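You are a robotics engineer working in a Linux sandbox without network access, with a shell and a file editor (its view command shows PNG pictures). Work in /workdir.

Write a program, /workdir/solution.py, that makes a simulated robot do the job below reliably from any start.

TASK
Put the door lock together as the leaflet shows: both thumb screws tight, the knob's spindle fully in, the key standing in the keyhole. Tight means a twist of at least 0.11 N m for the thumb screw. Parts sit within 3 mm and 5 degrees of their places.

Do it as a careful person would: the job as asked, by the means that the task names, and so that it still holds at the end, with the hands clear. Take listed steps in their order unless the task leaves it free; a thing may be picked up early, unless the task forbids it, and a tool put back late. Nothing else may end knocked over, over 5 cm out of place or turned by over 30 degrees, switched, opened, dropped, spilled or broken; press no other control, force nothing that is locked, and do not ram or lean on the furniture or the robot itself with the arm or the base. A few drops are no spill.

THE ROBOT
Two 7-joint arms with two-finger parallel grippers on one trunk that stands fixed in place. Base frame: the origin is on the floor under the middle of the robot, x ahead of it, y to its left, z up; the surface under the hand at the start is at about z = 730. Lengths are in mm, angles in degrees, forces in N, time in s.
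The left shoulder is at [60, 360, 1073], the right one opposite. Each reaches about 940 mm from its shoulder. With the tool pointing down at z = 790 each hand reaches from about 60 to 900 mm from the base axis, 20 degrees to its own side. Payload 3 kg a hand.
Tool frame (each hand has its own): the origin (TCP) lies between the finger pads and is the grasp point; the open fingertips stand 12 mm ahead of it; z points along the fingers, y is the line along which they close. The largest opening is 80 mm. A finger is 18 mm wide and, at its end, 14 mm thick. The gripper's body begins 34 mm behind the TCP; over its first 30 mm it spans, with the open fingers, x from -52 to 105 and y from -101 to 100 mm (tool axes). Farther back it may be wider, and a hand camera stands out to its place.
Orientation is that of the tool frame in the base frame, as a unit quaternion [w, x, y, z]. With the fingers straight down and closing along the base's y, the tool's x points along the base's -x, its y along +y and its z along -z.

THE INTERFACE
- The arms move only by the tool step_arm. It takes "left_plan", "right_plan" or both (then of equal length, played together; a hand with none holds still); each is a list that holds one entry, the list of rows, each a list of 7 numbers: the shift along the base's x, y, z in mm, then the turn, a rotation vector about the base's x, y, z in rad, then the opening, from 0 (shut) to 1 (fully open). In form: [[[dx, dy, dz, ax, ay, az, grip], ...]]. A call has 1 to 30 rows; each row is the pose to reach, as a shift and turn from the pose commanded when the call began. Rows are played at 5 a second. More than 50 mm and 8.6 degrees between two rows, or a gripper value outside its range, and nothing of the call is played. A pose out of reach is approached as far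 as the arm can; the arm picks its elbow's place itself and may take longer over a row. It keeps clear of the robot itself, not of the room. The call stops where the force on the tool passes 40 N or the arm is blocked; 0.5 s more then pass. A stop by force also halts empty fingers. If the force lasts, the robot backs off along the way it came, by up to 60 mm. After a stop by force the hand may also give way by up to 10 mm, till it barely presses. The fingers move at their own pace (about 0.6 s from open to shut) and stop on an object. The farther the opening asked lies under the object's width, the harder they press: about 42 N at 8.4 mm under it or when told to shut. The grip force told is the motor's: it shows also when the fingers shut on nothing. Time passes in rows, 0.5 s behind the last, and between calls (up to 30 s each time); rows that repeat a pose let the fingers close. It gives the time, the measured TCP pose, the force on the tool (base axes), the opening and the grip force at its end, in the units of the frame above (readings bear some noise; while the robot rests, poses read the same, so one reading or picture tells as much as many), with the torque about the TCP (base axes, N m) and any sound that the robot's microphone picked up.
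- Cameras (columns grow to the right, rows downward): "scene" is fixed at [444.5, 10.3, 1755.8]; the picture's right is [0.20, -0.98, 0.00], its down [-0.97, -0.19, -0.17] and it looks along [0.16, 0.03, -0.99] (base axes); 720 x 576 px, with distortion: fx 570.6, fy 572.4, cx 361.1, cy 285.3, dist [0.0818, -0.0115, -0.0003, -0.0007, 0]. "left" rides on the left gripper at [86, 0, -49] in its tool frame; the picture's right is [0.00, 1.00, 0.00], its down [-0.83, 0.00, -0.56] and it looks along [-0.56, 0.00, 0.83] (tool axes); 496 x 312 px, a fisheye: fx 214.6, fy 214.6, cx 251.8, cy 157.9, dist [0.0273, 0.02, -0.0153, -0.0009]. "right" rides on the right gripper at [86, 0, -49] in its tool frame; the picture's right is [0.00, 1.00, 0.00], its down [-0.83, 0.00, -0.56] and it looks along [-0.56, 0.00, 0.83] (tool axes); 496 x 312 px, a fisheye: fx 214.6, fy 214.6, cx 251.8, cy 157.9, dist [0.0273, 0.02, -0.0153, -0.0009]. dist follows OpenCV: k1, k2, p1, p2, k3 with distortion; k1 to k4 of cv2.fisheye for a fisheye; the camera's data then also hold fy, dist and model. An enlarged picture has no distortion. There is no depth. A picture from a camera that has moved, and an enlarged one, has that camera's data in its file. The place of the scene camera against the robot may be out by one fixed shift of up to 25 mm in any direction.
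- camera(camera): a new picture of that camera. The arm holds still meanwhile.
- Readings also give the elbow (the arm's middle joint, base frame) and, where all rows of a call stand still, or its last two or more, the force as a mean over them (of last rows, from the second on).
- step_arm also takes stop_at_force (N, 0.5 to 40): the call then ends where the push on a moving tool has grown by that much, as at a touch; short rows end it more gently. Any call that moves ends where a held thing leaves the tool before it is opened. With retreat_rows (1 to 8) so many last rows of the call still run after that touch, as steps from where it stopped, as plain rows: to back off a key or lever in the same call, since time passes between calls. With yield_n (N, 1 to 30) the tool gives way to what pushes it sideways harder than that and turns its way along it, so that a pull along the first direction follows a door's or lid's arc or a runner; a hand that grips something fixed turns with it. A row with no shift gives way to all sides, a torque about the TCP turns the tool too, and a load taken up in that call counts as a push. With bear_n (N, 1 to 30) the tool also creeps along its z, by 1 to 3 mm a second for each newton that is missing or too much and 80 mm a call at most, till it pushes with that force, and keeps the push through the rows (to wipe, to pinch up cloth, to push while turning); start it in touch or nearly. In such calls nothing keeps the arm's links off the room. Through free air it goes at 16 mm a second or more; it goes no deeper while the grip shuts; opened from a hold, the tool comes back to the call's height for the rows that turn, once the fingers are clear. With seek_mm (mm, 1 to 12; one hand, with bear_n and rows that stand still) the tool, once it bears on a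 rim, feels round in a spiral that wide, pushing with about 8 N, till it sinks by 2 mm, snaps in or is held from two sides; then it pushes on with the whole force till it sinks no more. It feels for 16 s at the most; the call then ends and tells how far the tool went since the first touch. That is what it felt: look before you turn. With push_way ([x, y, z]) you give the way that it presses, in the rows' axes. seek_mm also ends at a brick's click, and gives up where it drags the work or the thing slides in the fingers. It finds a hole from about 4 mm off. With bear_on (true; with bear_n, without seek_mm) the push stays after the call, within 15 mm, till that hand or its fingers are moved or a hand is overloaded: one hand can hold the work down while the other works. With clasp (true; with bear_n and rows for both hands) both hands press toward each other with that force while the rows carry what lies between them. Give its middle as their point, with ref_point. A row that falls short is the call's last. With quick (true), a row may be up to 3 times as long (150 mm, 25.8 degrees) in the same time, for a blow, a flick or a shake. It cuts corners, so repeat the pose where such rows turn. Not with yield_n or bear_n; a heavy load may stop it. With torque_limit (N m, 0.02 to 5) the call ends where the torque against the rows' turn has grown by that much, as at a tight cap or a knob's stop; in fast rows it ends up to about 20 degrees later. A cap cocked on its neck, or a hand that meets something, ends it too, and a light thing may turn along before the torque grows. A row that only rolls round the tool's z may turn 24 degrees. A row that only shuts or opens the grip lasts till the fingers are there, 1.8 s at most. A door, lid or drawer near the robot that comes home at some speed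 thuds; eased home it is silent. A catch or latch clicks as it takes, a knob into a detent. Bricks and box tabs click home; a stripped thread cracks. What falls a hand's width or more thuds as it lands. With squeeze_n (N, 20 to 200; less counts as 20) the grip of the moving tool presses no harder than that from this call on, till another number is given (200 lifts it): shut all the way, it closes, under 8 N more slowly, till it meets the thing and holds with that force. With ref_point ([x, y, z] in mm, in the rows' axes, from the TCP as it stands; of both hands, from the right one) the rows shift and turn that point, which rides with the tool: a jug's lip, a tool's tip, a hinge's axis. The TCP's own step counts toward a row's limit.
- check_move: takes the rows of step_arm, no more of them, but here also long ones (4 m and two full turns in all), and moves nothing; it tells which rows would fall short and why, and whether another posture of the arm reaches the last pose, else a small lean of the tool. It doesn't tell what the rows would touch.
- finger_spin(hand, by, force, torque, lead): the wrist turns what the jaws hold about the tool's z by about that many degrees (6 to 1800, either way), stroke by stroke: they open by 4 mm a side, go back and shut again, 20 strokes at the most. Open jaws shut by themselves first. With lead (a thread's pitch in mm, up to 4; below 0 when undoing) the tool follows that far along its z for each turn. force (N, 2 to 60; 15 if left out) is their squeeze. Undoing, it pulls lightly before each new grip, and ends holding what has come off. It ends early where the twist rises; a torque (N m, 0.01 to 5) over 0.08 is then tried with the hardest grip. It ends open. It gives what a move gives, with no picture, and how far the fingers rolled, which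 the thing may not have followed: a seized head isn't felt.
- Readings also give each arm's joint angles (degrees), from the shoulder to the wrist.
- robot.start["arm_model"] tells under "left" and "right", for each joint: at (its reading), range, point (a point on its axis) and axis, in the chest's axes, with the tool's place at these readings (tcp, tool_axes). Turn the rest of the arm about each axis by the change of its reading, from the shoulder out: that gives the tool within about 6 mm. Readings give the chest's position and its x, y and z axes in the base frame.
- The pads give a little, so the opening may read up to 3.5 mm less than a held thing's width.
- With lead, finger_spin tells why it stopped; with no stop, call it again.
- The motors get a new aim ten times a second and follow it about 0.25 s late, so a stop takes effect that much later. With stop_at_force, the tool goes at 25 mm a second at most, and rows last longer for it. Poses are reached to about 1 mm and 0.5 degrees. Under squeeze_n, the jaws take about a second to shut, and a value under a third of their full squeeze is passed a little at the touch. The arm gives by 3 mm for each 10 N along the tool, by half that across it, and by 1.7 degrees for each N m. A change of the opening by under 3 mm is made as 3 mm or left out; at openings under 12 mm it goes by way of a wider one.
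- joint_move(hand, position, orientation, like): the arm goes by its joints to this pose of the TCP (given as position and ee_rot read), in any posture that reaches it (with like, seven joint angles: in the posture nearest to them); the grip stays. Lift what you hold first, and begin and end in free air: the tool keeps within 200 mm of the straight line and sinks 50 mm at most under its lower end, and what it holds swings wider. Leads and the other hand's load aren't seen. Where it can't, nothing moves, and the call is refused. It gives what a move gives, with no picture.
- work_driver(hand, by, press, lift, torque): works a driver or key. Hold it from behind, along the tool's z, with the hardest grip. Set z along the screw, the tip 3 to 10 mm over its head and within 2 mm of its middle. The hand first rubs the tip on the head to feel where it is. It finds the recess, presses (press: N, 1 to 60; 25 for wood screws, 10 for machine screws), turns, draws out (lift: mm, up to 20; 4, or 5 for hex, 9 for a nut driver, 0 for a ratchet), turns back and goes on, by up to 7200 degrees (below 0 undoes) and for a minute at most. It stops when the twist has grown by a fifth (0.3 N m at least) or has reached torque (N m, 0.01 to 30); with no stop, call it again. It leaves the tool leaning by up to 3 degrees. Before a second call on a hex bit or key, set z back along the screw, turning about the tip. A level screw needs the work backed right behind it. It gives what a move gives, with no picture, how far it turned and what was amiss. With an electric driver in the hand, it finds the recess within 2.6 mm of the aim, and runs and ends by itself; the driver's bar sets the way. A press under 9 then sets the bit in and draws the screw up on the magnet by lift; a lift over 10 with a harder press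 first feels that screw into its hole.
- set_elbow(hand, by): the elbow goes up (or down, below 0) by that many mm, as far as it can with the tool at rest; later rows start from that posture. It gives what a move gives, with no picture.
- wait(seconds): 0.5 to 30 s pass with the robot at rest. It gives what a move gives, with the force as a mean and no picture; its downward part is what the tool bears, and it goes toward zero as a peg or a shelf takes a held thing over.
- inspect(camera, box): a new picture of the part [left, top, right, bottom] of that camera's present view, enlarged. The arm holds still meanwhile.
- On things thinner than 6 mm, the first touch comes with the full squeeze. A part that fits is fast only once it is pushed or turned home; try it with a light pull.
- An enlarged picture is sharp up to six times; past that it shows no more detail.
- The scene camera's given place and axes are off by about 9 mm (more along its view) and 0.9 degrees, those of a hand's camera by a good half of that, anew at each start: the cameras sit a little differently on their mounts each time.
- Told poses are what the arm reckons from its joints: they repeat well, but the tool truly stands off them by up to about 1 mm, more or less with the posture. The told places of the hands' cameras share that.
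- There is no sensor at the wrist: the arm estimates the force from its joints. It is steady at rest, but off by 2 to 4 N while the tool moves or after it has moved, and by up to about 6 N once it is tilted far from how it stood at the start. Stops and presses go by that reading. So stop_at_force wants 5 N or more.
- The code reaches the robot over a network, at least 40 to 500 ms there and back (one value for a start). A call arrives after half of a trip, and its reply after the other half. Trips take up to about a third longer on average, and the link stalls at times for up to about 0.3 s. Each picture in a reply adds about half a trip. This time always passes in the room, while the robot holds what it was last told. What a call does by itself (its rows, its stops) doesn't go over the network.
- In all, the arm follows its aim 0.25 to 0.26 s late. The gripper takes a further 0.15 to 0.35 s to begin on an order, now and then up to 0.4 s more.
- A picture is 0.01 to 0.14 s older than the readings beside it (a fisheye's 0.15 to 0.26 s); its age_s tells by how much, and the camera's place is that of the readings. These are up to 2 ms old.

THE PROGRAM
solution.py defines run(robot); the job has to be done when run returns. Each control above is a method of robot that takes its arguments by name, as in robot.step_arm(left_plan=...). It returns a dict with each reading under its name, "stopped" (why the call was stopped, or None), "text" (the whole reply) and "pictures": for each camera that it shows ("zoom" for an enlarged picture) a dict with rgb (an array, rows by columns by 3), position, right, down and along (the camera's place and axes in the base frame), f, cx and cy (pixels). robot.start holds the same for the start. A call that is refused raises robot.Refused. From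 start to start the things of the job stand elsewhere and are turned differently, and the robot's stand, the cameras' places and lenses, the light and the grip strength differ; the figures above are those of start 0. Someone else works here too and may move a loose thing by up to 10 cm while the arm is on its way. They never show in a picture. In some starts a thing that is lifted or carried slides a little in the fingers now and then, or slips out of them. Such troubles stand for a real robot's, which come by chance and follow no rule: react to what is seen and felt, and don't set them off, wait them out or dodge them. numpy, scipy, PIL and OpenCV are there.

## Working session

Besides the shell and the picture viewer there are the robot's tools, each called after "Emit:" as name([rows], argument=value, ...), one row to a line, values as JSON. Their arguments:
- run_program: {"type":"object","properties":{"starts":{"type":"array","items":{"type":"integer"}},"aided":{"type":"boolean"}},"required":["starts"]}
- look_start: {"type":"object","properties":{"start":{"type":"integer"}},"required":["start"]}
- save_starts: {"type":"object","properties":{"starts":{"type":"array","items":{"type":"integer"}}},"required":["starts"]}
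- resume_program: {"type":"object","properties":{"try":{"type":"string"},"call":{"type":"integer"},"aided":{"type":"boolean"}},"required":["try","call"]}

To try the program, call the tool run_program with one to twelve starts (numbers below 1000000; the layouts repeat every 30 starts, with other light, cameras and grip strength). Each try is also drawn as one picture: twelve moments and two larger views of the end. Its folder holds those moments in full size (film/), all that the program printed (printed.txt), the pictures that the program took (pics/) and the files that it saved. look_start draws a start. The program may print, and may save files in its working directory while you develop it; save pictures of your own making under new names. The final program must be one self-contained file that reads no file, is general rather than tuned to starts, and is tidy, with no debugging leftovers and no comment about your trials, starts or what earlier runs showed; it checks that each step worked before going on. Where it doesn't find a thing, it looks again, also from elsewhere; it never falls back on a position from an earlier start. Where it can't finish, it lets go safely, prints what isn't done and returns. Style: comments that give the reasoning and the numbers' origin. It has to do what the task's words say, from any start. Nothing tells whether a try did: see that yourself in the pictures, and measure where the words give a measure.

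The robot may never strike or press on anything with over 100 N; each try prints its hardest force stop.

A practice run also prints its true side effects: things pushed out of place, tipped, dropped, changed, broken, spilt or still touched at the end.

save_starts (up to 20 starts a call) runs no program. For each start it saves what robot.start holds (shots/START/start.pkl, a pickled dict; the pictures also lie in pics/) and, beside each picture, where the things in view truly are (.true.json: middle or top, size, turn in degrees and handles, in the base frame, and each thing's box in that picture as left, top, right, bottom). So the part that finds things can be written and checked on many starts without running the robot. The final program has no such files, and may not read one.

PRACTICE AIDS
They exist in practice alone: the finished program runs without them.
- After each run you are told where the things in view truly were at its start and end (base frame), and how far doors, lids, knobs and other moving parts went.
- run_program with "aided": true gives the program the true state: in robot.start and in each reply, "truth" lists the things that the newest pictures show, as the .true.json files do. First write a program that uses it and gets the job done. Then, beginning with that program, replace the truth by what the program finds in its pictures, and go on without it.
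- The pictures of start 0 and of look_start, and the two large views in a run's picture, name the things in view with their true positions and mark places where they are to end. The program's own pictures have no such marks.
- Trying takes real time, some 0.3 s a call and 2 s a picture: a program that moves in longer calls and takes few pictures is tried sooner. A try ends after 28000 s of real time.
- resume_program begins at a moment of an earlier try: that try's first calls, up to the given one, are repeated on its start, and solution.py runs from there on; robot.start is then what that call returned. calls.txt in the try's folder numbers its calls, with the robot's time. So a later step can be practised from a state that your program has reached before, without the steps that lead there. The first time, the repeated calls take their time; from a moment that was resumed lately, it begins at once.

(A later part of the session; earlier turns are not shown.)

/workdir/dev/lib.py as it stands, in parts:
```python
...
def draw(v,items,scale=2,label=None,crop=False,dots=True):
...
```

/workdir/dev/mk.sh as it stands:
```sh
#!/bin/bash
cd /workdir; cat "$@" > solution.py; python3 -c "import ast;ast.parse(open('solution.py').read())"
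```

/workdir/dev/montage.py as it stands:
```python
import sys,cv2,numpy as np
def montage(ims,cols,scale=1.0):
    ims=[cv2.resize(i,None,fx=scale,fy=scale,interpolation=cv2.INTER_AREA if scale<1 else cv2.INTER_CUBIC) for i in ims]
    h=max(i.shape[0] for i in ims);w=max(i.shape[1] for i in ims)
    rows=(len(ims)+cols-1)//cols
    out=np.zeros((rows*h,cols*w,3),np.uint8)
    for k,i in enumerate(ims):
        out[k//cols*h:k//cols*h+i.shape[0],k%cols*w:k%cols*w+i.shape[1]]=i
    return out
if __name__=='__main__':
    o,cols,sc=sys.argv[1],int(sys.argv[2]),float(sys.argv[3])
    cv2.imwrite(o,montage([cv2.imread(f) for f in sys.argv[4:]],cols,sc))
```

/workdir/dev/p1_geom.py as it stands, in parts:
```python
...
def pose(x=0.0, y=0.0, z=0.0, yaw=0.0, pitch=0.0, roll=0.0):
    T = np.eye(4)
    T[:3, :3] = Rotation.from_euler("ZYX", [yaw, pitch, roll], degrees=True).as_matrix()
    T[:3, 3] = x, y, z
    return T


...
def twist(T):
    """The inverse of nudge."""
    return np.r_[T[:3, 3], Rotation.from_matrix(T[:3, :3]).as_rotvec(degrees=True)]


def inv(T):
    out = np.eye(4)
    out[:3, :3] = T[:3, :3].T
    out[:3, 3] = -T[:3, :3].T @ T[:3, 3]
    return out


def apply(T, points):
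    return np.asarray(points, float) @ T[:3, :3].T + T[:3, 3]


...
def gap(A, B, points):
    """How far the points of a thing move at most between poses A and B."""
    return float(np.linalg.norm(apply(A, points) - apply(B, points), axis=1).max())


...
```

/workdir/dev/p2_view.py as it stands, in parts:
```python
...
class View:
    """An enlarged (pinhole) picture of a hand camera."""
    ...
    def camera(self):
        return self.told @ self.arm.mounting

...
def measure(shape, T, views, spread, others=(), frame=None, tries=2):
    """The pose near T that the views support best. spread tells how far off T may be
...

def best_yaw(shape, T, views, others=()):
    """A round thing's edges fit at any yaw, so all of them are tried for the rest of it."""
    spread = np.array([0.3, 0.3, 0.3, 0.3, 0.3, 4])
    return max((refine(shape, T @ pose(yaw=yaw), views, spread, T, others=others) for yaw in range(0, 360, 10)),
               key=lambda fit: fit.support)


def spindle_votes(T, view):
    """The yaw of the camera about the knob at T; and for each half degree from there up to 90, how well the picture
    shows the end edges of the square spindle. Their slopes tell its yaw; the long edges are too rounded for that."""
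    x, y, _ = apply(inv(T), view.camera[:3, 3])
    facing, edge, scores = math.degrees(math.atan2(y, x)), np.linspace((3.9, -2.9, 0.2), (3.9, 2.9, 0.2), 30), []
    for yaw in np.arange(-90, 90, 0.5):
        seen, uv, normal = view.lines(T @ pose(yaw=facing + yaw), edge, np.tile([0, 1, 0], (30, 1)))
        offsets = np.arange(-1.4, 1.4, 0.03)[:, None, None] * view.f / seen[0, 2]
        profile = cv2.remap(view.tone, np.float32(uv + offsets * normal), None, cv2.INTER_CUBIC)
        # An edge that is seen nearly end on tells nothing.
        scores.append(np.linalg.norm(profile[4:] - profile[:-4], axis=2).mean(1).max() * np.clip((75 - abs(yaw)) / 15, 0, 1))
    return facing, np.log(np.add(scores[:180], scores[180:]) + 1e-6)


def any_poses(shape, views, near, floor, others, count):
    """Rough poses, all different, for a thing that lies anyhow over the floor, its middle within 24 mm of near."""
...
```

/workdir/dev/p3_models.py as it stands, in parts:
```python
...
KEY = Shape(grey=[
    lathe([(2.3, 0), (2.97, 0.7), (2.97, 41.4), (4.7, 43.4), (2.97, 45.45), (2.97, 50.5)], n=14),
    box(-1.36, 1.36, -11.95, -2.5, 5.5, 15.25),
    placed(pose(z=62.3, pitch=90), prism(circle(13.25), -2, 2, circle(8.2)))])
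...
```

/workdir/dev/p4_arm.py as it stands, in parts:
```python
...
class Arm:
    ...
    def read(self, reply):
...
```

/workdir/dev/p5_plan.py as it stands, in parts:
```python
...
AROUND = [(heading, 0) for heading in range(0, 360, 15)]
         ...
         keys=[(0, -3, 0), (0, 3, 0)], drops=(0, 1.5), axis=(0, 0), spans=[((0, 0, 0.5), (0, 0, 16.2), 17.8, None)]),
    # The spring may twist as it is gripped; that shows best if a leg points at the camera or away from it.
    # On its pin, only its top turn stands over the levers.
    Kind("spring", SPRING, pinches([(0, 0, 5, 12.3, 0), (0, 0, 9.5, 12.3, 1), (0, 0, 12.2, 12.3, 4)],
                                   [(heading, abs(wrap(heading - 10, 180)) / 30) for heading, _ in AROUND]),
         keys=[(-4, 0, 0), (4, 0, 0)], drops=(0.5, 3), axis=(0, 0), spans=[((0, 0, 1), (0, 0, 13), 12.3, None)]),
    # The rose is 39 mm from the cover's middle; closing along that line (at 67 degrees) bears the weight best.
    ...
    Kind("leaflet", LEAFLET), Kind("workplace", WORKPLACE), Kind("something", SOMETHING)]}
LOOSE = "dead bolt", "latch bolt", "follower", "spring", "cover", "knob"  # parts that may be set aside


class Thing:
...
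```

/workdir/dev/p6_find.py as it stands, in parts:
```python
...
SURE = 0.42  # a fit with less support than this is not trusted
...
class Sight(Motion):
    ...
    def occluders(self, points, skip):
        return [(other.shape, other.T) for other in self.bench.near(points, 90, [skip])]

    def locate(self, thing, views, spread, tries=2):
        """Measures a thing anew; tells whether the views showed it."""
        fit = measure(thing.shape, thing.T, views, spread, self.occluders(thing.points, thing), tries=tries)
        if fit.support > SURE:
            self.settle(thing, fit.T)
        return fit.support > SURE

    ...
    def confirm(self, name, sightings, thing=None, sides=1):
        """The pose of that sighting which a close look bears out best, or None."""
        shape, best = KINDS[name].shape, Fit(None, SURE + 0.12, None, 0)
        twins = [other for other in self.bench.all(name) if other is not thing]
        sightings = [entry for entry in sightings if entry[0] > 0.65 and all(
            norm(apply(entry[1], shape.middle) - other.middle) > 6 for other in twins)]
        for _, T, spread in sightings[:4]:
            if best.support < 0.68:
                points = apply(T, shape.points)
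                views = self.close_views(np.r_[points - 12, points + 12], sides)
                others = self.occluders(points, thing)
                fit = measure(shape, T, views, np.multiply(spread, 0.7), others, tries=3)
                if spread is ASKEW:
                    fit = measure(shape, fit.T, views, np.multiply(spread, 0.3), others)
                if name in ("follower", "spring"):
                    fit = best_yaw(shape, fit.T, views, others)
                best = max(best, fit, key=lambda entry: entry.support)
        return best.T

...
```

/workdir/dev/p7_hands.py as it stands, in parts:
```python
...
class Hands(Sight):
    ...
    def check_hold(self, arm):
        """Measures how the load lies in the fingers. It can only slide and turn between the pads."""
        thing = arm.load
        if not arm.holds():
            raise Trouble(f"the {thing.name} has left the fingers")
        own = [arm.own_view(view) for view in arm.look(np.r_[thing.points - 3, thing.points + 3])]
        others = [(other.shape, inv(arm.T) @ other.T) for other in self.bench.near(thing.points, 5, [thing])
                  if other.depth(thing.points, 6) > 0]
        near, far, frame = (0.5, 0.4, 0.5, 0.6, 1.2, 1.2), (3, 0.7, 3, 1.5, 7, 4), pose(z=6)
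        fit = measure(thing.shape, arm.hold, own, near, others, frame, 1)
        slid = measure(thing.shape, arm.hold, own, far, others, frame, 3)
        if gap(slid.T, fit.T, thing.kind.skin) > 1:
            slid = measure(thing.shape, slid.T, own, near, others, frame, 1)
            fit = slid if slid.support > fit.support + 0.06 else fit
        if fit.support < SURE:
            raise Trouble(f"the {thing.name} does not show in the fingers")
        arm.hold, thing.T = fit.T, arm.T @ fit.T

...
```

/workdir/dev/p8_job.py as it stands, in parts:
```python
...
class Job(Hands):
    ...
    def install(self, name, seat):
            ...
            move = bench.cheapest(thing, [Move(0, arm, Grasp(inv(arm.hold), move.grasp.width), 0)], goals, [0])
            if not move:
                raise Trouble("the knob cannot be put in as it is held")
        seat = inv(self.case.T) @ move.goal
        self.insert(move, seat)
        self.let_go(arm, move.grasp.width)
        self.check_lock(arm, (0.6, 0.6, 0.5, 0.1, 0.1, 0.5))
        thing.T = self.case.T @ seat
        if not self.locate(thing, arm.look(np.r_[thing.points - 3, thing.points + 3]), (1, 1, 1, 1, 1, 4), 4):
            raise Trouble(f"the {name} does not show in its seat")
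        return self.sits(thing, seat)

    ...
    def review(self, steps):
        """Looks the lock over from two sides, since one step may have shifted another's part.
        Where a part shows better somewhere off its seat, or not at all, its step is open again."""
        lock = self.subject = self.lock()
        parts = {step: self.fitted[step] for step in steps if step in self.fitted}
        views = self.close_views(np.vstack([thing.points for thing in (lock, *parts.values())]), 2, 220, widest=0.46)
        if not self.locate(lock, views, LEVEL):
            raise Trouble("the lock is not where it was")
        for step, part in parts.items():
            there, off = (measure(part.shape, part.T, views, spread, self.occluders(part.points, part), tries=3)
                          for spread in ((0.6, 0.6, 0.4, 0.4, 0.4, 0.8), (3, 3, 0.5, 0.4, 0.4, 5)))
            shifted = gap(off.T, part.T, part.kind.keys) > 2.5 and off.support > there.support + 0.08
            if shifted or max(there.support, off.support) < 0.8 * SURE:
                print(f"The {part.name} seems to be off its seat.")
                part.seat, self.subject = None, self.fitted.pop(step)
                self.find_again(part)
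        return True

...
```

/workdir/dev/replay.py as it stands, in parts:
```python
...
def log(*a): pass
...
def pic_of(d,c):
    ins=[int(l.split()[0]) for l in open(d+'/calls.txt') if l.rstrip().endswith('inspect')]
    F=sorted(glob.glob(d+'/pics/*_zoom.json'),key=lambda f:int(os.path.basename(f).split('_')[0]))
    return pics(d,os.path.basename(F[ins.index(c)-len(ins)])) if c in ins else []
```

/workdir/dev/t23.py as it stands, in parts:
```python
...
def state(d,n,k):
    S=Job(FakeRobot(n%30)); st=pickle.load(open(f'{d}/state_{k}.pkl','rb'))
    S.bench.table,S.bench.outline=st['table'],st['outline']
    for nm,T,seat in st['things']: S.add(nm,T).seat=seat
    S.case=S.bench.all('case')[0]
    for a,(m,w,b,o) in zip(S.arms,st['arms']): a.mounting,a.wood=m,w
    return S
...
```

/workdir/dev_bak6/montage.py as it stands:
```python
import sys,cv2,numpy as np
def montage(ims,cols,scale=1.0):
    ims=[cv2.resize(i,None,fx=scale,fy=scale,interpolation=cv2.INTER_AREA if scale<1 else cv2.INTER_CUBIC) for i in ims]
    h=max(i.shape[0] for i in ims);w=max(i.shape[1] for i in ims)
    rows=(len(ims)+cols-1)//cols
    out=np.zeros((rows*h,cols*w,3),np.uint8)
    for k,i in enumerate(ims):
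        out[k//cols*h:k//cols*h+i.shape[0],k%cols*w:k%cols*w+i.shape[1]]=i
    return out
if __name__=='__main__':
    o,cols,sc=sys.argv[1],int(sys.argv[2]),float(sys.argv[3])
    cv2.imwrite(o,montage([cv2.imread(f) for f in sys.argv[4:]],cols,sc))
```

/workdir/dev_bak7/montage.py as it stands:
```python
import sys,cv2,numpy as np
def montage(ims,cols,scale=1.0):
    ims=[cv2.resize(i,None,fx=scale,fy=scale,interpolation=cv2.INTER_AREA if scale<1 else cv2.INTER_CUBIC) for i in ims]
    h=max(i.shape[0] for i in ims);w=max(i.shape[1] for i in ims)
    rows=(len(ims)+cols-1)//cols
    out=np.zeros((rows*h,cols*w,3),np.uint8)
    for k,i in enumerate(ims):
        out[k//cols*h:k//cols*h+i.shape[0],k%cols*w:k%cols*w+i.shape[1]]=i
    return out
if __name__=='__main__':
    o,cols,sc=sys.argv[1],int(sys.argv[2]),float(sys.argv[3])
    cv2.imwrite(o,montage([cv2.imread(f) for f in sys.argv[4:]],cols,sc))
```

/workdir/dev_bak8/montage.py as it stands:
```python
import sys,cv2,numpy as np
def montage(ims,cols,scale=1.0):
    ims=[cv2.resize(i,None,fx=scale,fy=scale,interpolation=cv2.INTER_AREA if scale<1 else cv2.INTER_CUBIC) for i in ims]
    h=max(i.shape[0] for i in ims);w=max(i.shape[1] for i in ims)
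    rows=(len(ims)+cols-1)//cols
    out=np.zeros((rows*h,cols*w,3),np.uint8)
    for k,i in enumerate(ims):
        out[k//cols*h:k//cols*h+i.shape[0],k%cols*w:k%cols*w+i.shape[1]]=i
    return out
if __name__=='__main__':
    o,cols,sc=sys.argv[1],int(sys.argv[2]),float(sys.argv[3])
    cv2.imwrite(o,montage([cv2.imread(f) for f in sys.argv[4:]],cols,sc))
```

```bash
cd /workdir; python3 - <<'EOF'
def sub(f,a,b):
    s=open(f).read(); assert s.count(a)==1,(f,a,s.count(a)); open(f,'w').write(s.replace(a,b))
s=open('dev/p2_view.py').read(); a=s.index('def best_yaw'); b=s.index('def spindle_votes')
open('dev/p2_view.py','w').write(s[:a]+'''def best_yaw(shape, fit, views, others, turns=(0,)):
    """Most edges of a round thing fit at any yaw, so a fit can miss that its arm or legs point elsewhere.
    This tries the 36 degrees to either side of each of the turns."""
    fits = [measure(shape, fit.T @ pose(yaw=turn), views, (0.4, 0.4, 0.4, 0.5, 0.8, 18), others, fit.T, 4) for turn in turns]
    best = max(fits, key=lambda entry: entry.support)
    return best if best.support > fit.support + 0.02 else fit


'''+s[b:])
sub('dev/p5_plan.py','''    # The spring may twist as it is gripped; that shows best if a leg points at the camera or away from it.
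    # On its pin, only its top turn stands over the levers.''','''    # The coil has 16 facets, and twists till two face the pads. That shows best if a leg points at the camera
    # or away from it. On its pin, only its top turn stands over the levers.''')
sub('dev/p5_plan.py',"for heading, _ in AROUND]),\n         keys=[(-4, 0, 0), (4, 0, 0)], drops=(0.5, 3)","for heading in np.arange(0, 360, 22.5)]),\n         keys=[(-4, 0, 0), (4, 0, 0)], drops=(0.5, 3, 4.5)")
sub('dev/p5_plan.py','''  # parts that may be set aside
''','''  # parts that may be set aside
ROUND, ALL_TURNS = ("follower", "spring"), range(0, 360, 60)  # parts whose yaw only their arm or legs tell
''')
sub('dev/p6_find.py','''        fit = measure(thing.shape, thing.T, views, spread, self.occluders(thing.points, thing), tries=tries)
        if fit.support > SURE:''','''        others = self.occluders(thing.points, thing)
        fit = measure(thing.shape, thing.T, views, spread, others, tries=tries)
        if thing.name in ROUND:
            fit = best_yaw(thing.shape, fit, views, others)
        if fit.support > SURE:''')
sub('dev/p6_find.py','''                if name in ("follower", "spring"):
                    fit = best_yaw(shape, fit.T, views, others)''','''                if name in ROUND:
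                    fit = best_yaw(shape, fit, views, others, ALL_TURNS)''')
sub('dev/p6_find.py','''        if name in ("follower", "spring"):
            fits += [best_yaw(shape, fit.T, views, others) for fit in fits]''','''        if name in ROUND:
            fits += [best_yaw(shape, fit, views, others, ALL_TURNS) for fit in fits]''')
sub('dev/p7_hands.py','''            fit = slid if slid.support > fit.support + 0.06 else fit
''','''            fit = slid if slid.support > fit.support + 0.06 else fit
        if thing.name in ROUND:
            fit = best_yaw(thing.shape, fit, own, others)
''')
sub('dev/p8_job.py','''            there, off = (measure(part.shape, part.T, views, spread, self.occluders(part.points, part), tries=3)
                          for spread in ((0.6, 0.6, 0.4, 0.4, 0.4, 0.8), (3, 3, 0.5, 0.4, 0.4, 5)))
            shifted = gap(off.T, part.T, part.kind.keys) > 2.5 and off.support > there.support + 0.08''','''            others = self.occluders(part.points, part)
            there, off = (measure(part.shape, part.T, views, spread, others, tries=3)
                          for spread in ((0.6, 0.6, 0.4, 0.4, 0.4, 0.8), (3, 3, 0.5, 0.4, 0.4, 5)))
            if part.name in ROUND:
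                off = best_yaw(part.shape, off, views, others, ALL_TURNS)
            shifted = gap(off.T, part.T, part.kind.skin) > 2.5 and off.support > there.support + 0.08''')
sub('dev/p8_job.py','''(1, 1, 1, 1, 1, 4), 4):''','''(1, 1, 1, 1, 1, 3), 3):''')
EOF
for d in runs/02[3-9]_* runs/03[03]*; do awk -v d=$d '/\] == /{p=$4" "$5} /TROUBLE.*(left the|does not show in the f|slid too)/{printf "%s %s [%s]\n", d, p, ($0~/left the/)?"drop":"slide"}' $d/log.txt 2>/dev/null; done | sed 's/runs\///' | awk '{k=$2; a[k]=a[k]" "$1$NF} END{for(k in a) print k":"a[k]}'; for d in runs/02[7-9]_* runs/03[03]*; do echo $d $(tail -1 $d/printed.txt | cut -c1-90); done | grep -v 'put together'
```

```text
[drop]: 027_start106[drop]
latch: 033_start131[drop]
key: 027_start109[drop]
aside: 027_start109[drop]
follower: 027_start101[drop] 033_start140[drop]
knob: 029_start2[drop]
spring: 024_start41[drop]
lever: 023_start31[drop] 033_start138[slide]
cover: 030_start135[drop] 033_start140[drop]
runs/027_start105 Stopped, because the left hand did not get where it was sent (None). Not done: lever, leve
runs/027_start117 Stopped, because the spring cannot be found. Not done: dead bolt, lever, lever, lever, lat
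runs/027_start99 Stopped, because no hand can bring the lever to its place. Not done: lever, lever, lever,
runs/028_start105 None [-6.0, 51.0, 3.0, 96.0, -4.0, 2.0, -180.0] 0.6366168289421391
runs/029_start0
runs/029_start14
runs/029_start2 <run_path>.Trouble: the right hand did not get where it was sent (stopped in row 13 (right
runs/029_start22 <run_path>.Trouble: the knob is not where it was
runs/030_start127 Stopped, because a part does not stay in its seat. Not done: knob.
runs/030_start145 Stopped, because a part does not stay in its seat. Not done: latch bolt, cover, thumb scre
runs/033_start138 Stopped, because no hand can bring the key to its place. Not done: key.
```

```bash
cd /workdir; cat > dev/t29.py <<'EOF'
exec(open('/workdir/dev/t23.py').read().split("if __name__")[0])
d='/workdir/runs/033_start138'; S=state(d,138,11); txt=open(d+'/log.txt').read(); data=[]
def views(cs,arm): return [View(p,arm) for c in cs for p in pic_of(d,c)]
L,R=S.arms
for c0,c1,mid in ((834,840,(609.5,245.6,735.3)),(945,951,(607,247.7,735)),(1043,1049,(613.3,243.1,735))):
    V=views(range(c0,c1+1),L); st=any_poses(KEY,V,np.array(mid),730,[],6)
    f=max((measure(KEY,T,V,(2,2,2,6,6,6)) for T in st),key=lambda f:f.support); f=measure(KEY,f.T,V,(1,1,1,3,3,3)); print(len(V),f.support,f.count,apply(f.T,KEY.middle),f.T[2,:3])
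    for v in V:
        g=measure(KEY,f.T,[v],(1,1,1,1,1,1),tries=3); print('   ',round(g.support,2),g.count,twist(inv(f.T)@g.T)[:3],v.f); data.append([v,g.T])
    if c0==834:
        for v in views((875,877),L): g=measure(KEY,f.T,[v],(1,1,1,1,1,1),tries=3); data.append([v,g.T])
for k,(v,T) in enumerate(data[:8]): cv2.imwrite(f'/workdir/out/s{k}.png',draw(v,[(KEY,T)],3 if v.f<700 else 1.6,k,True))
pickle.dump([(dict(rgb=v.rgb,f=v.f,cx=v.centre[0],cy=v.centre[1],right=v.camera[:3,0],down=v.camera[:3,1],along=v.camera[:3,2],position=v.camera[:3,3]),T) for v,T in data],open('/workdir/out/key.pkl','wb'))
EOF
OMP_NUM_THREADS=1 python3 dev/t29.py; python3 dev/montage.py out/m.png 4 1 out/s{0,1,2,3,4,5,6,7}.png
```

```text
3 0.5233447773582228 906 [609.51 245.29 735.23] [-0.97  0.25  0.  ]
    0.67 291 [ 0.25 -0.28  0.15] 706.3
    0.67 288 [0.42 1.08 0.08] 707.5
    0.71 320 [ 0.09  0.19 -0.33] 706.3
3 0.41527050710722047 891 [607.   247.8  733.89] [-0.99  0.11  0.03]
    0.49 285 [0.11 0.63 0.42] 705.1
    0.63 311 [-0.15  0.04 -0.98] 707.5
    0.64 287 [-0.   -0.55  0.04] 700.4
3 0.4279711203934557 903 [613.17 243.04 735.45] [-1.    0.04  0.03]
    0.48 285 [0.23 0.55 0.15] 707.5
    0.64 320 [ 0.1  -0.43 -0.47] 706.3
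    0.52 295 [ 0.43 -0.57  0.29] 701.0
```

View /workdir/out/m.png

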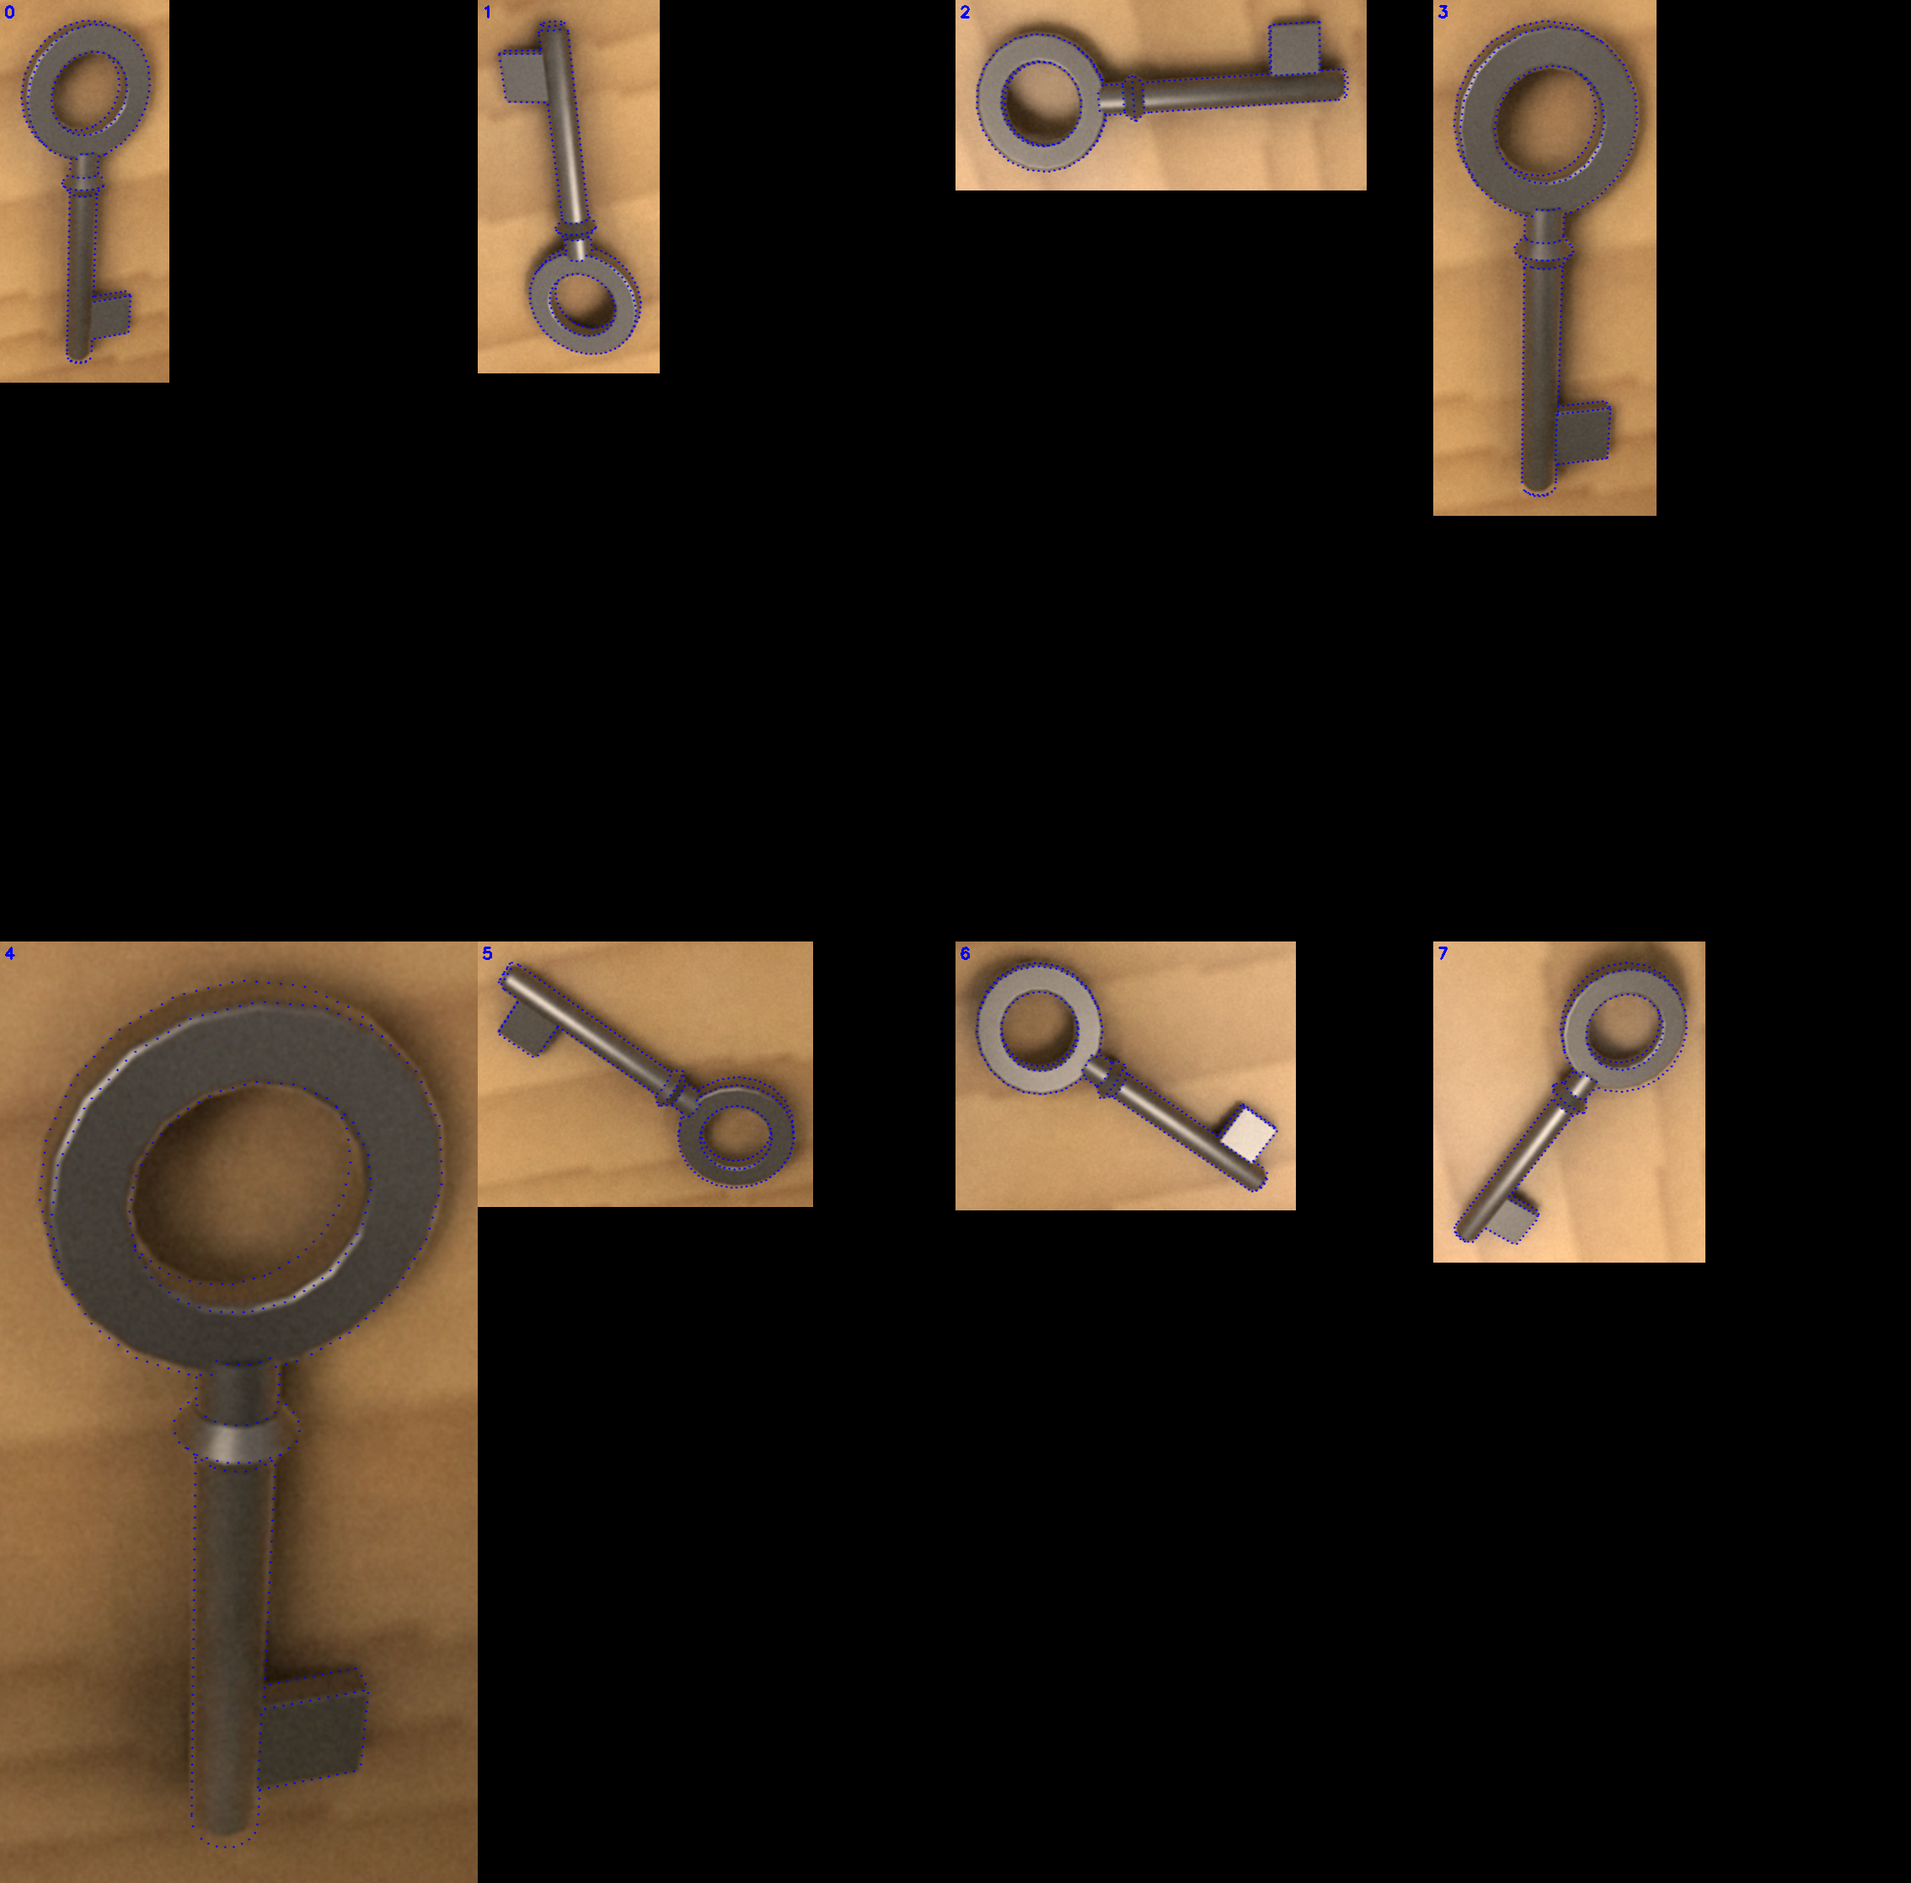

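```bash
cd /workdir && wc -l dev/p*.py && cat dev/all.sh
```

```text
   234 dev/p1_geom.py
   389 dev/p2_view.py
    84 dev/p3_models.py
   235 dev/p4_arm.py
   367 dev/p5_plan.py
   427 dev/p6_find.py
   160 dev/p7_hands.py
   278 dev/p8_job.py
  2174 total
#!/bin/bash
cd /workdir; dev/mk.sh $(ls dev/p[1-9]_*.py) "$@"
```

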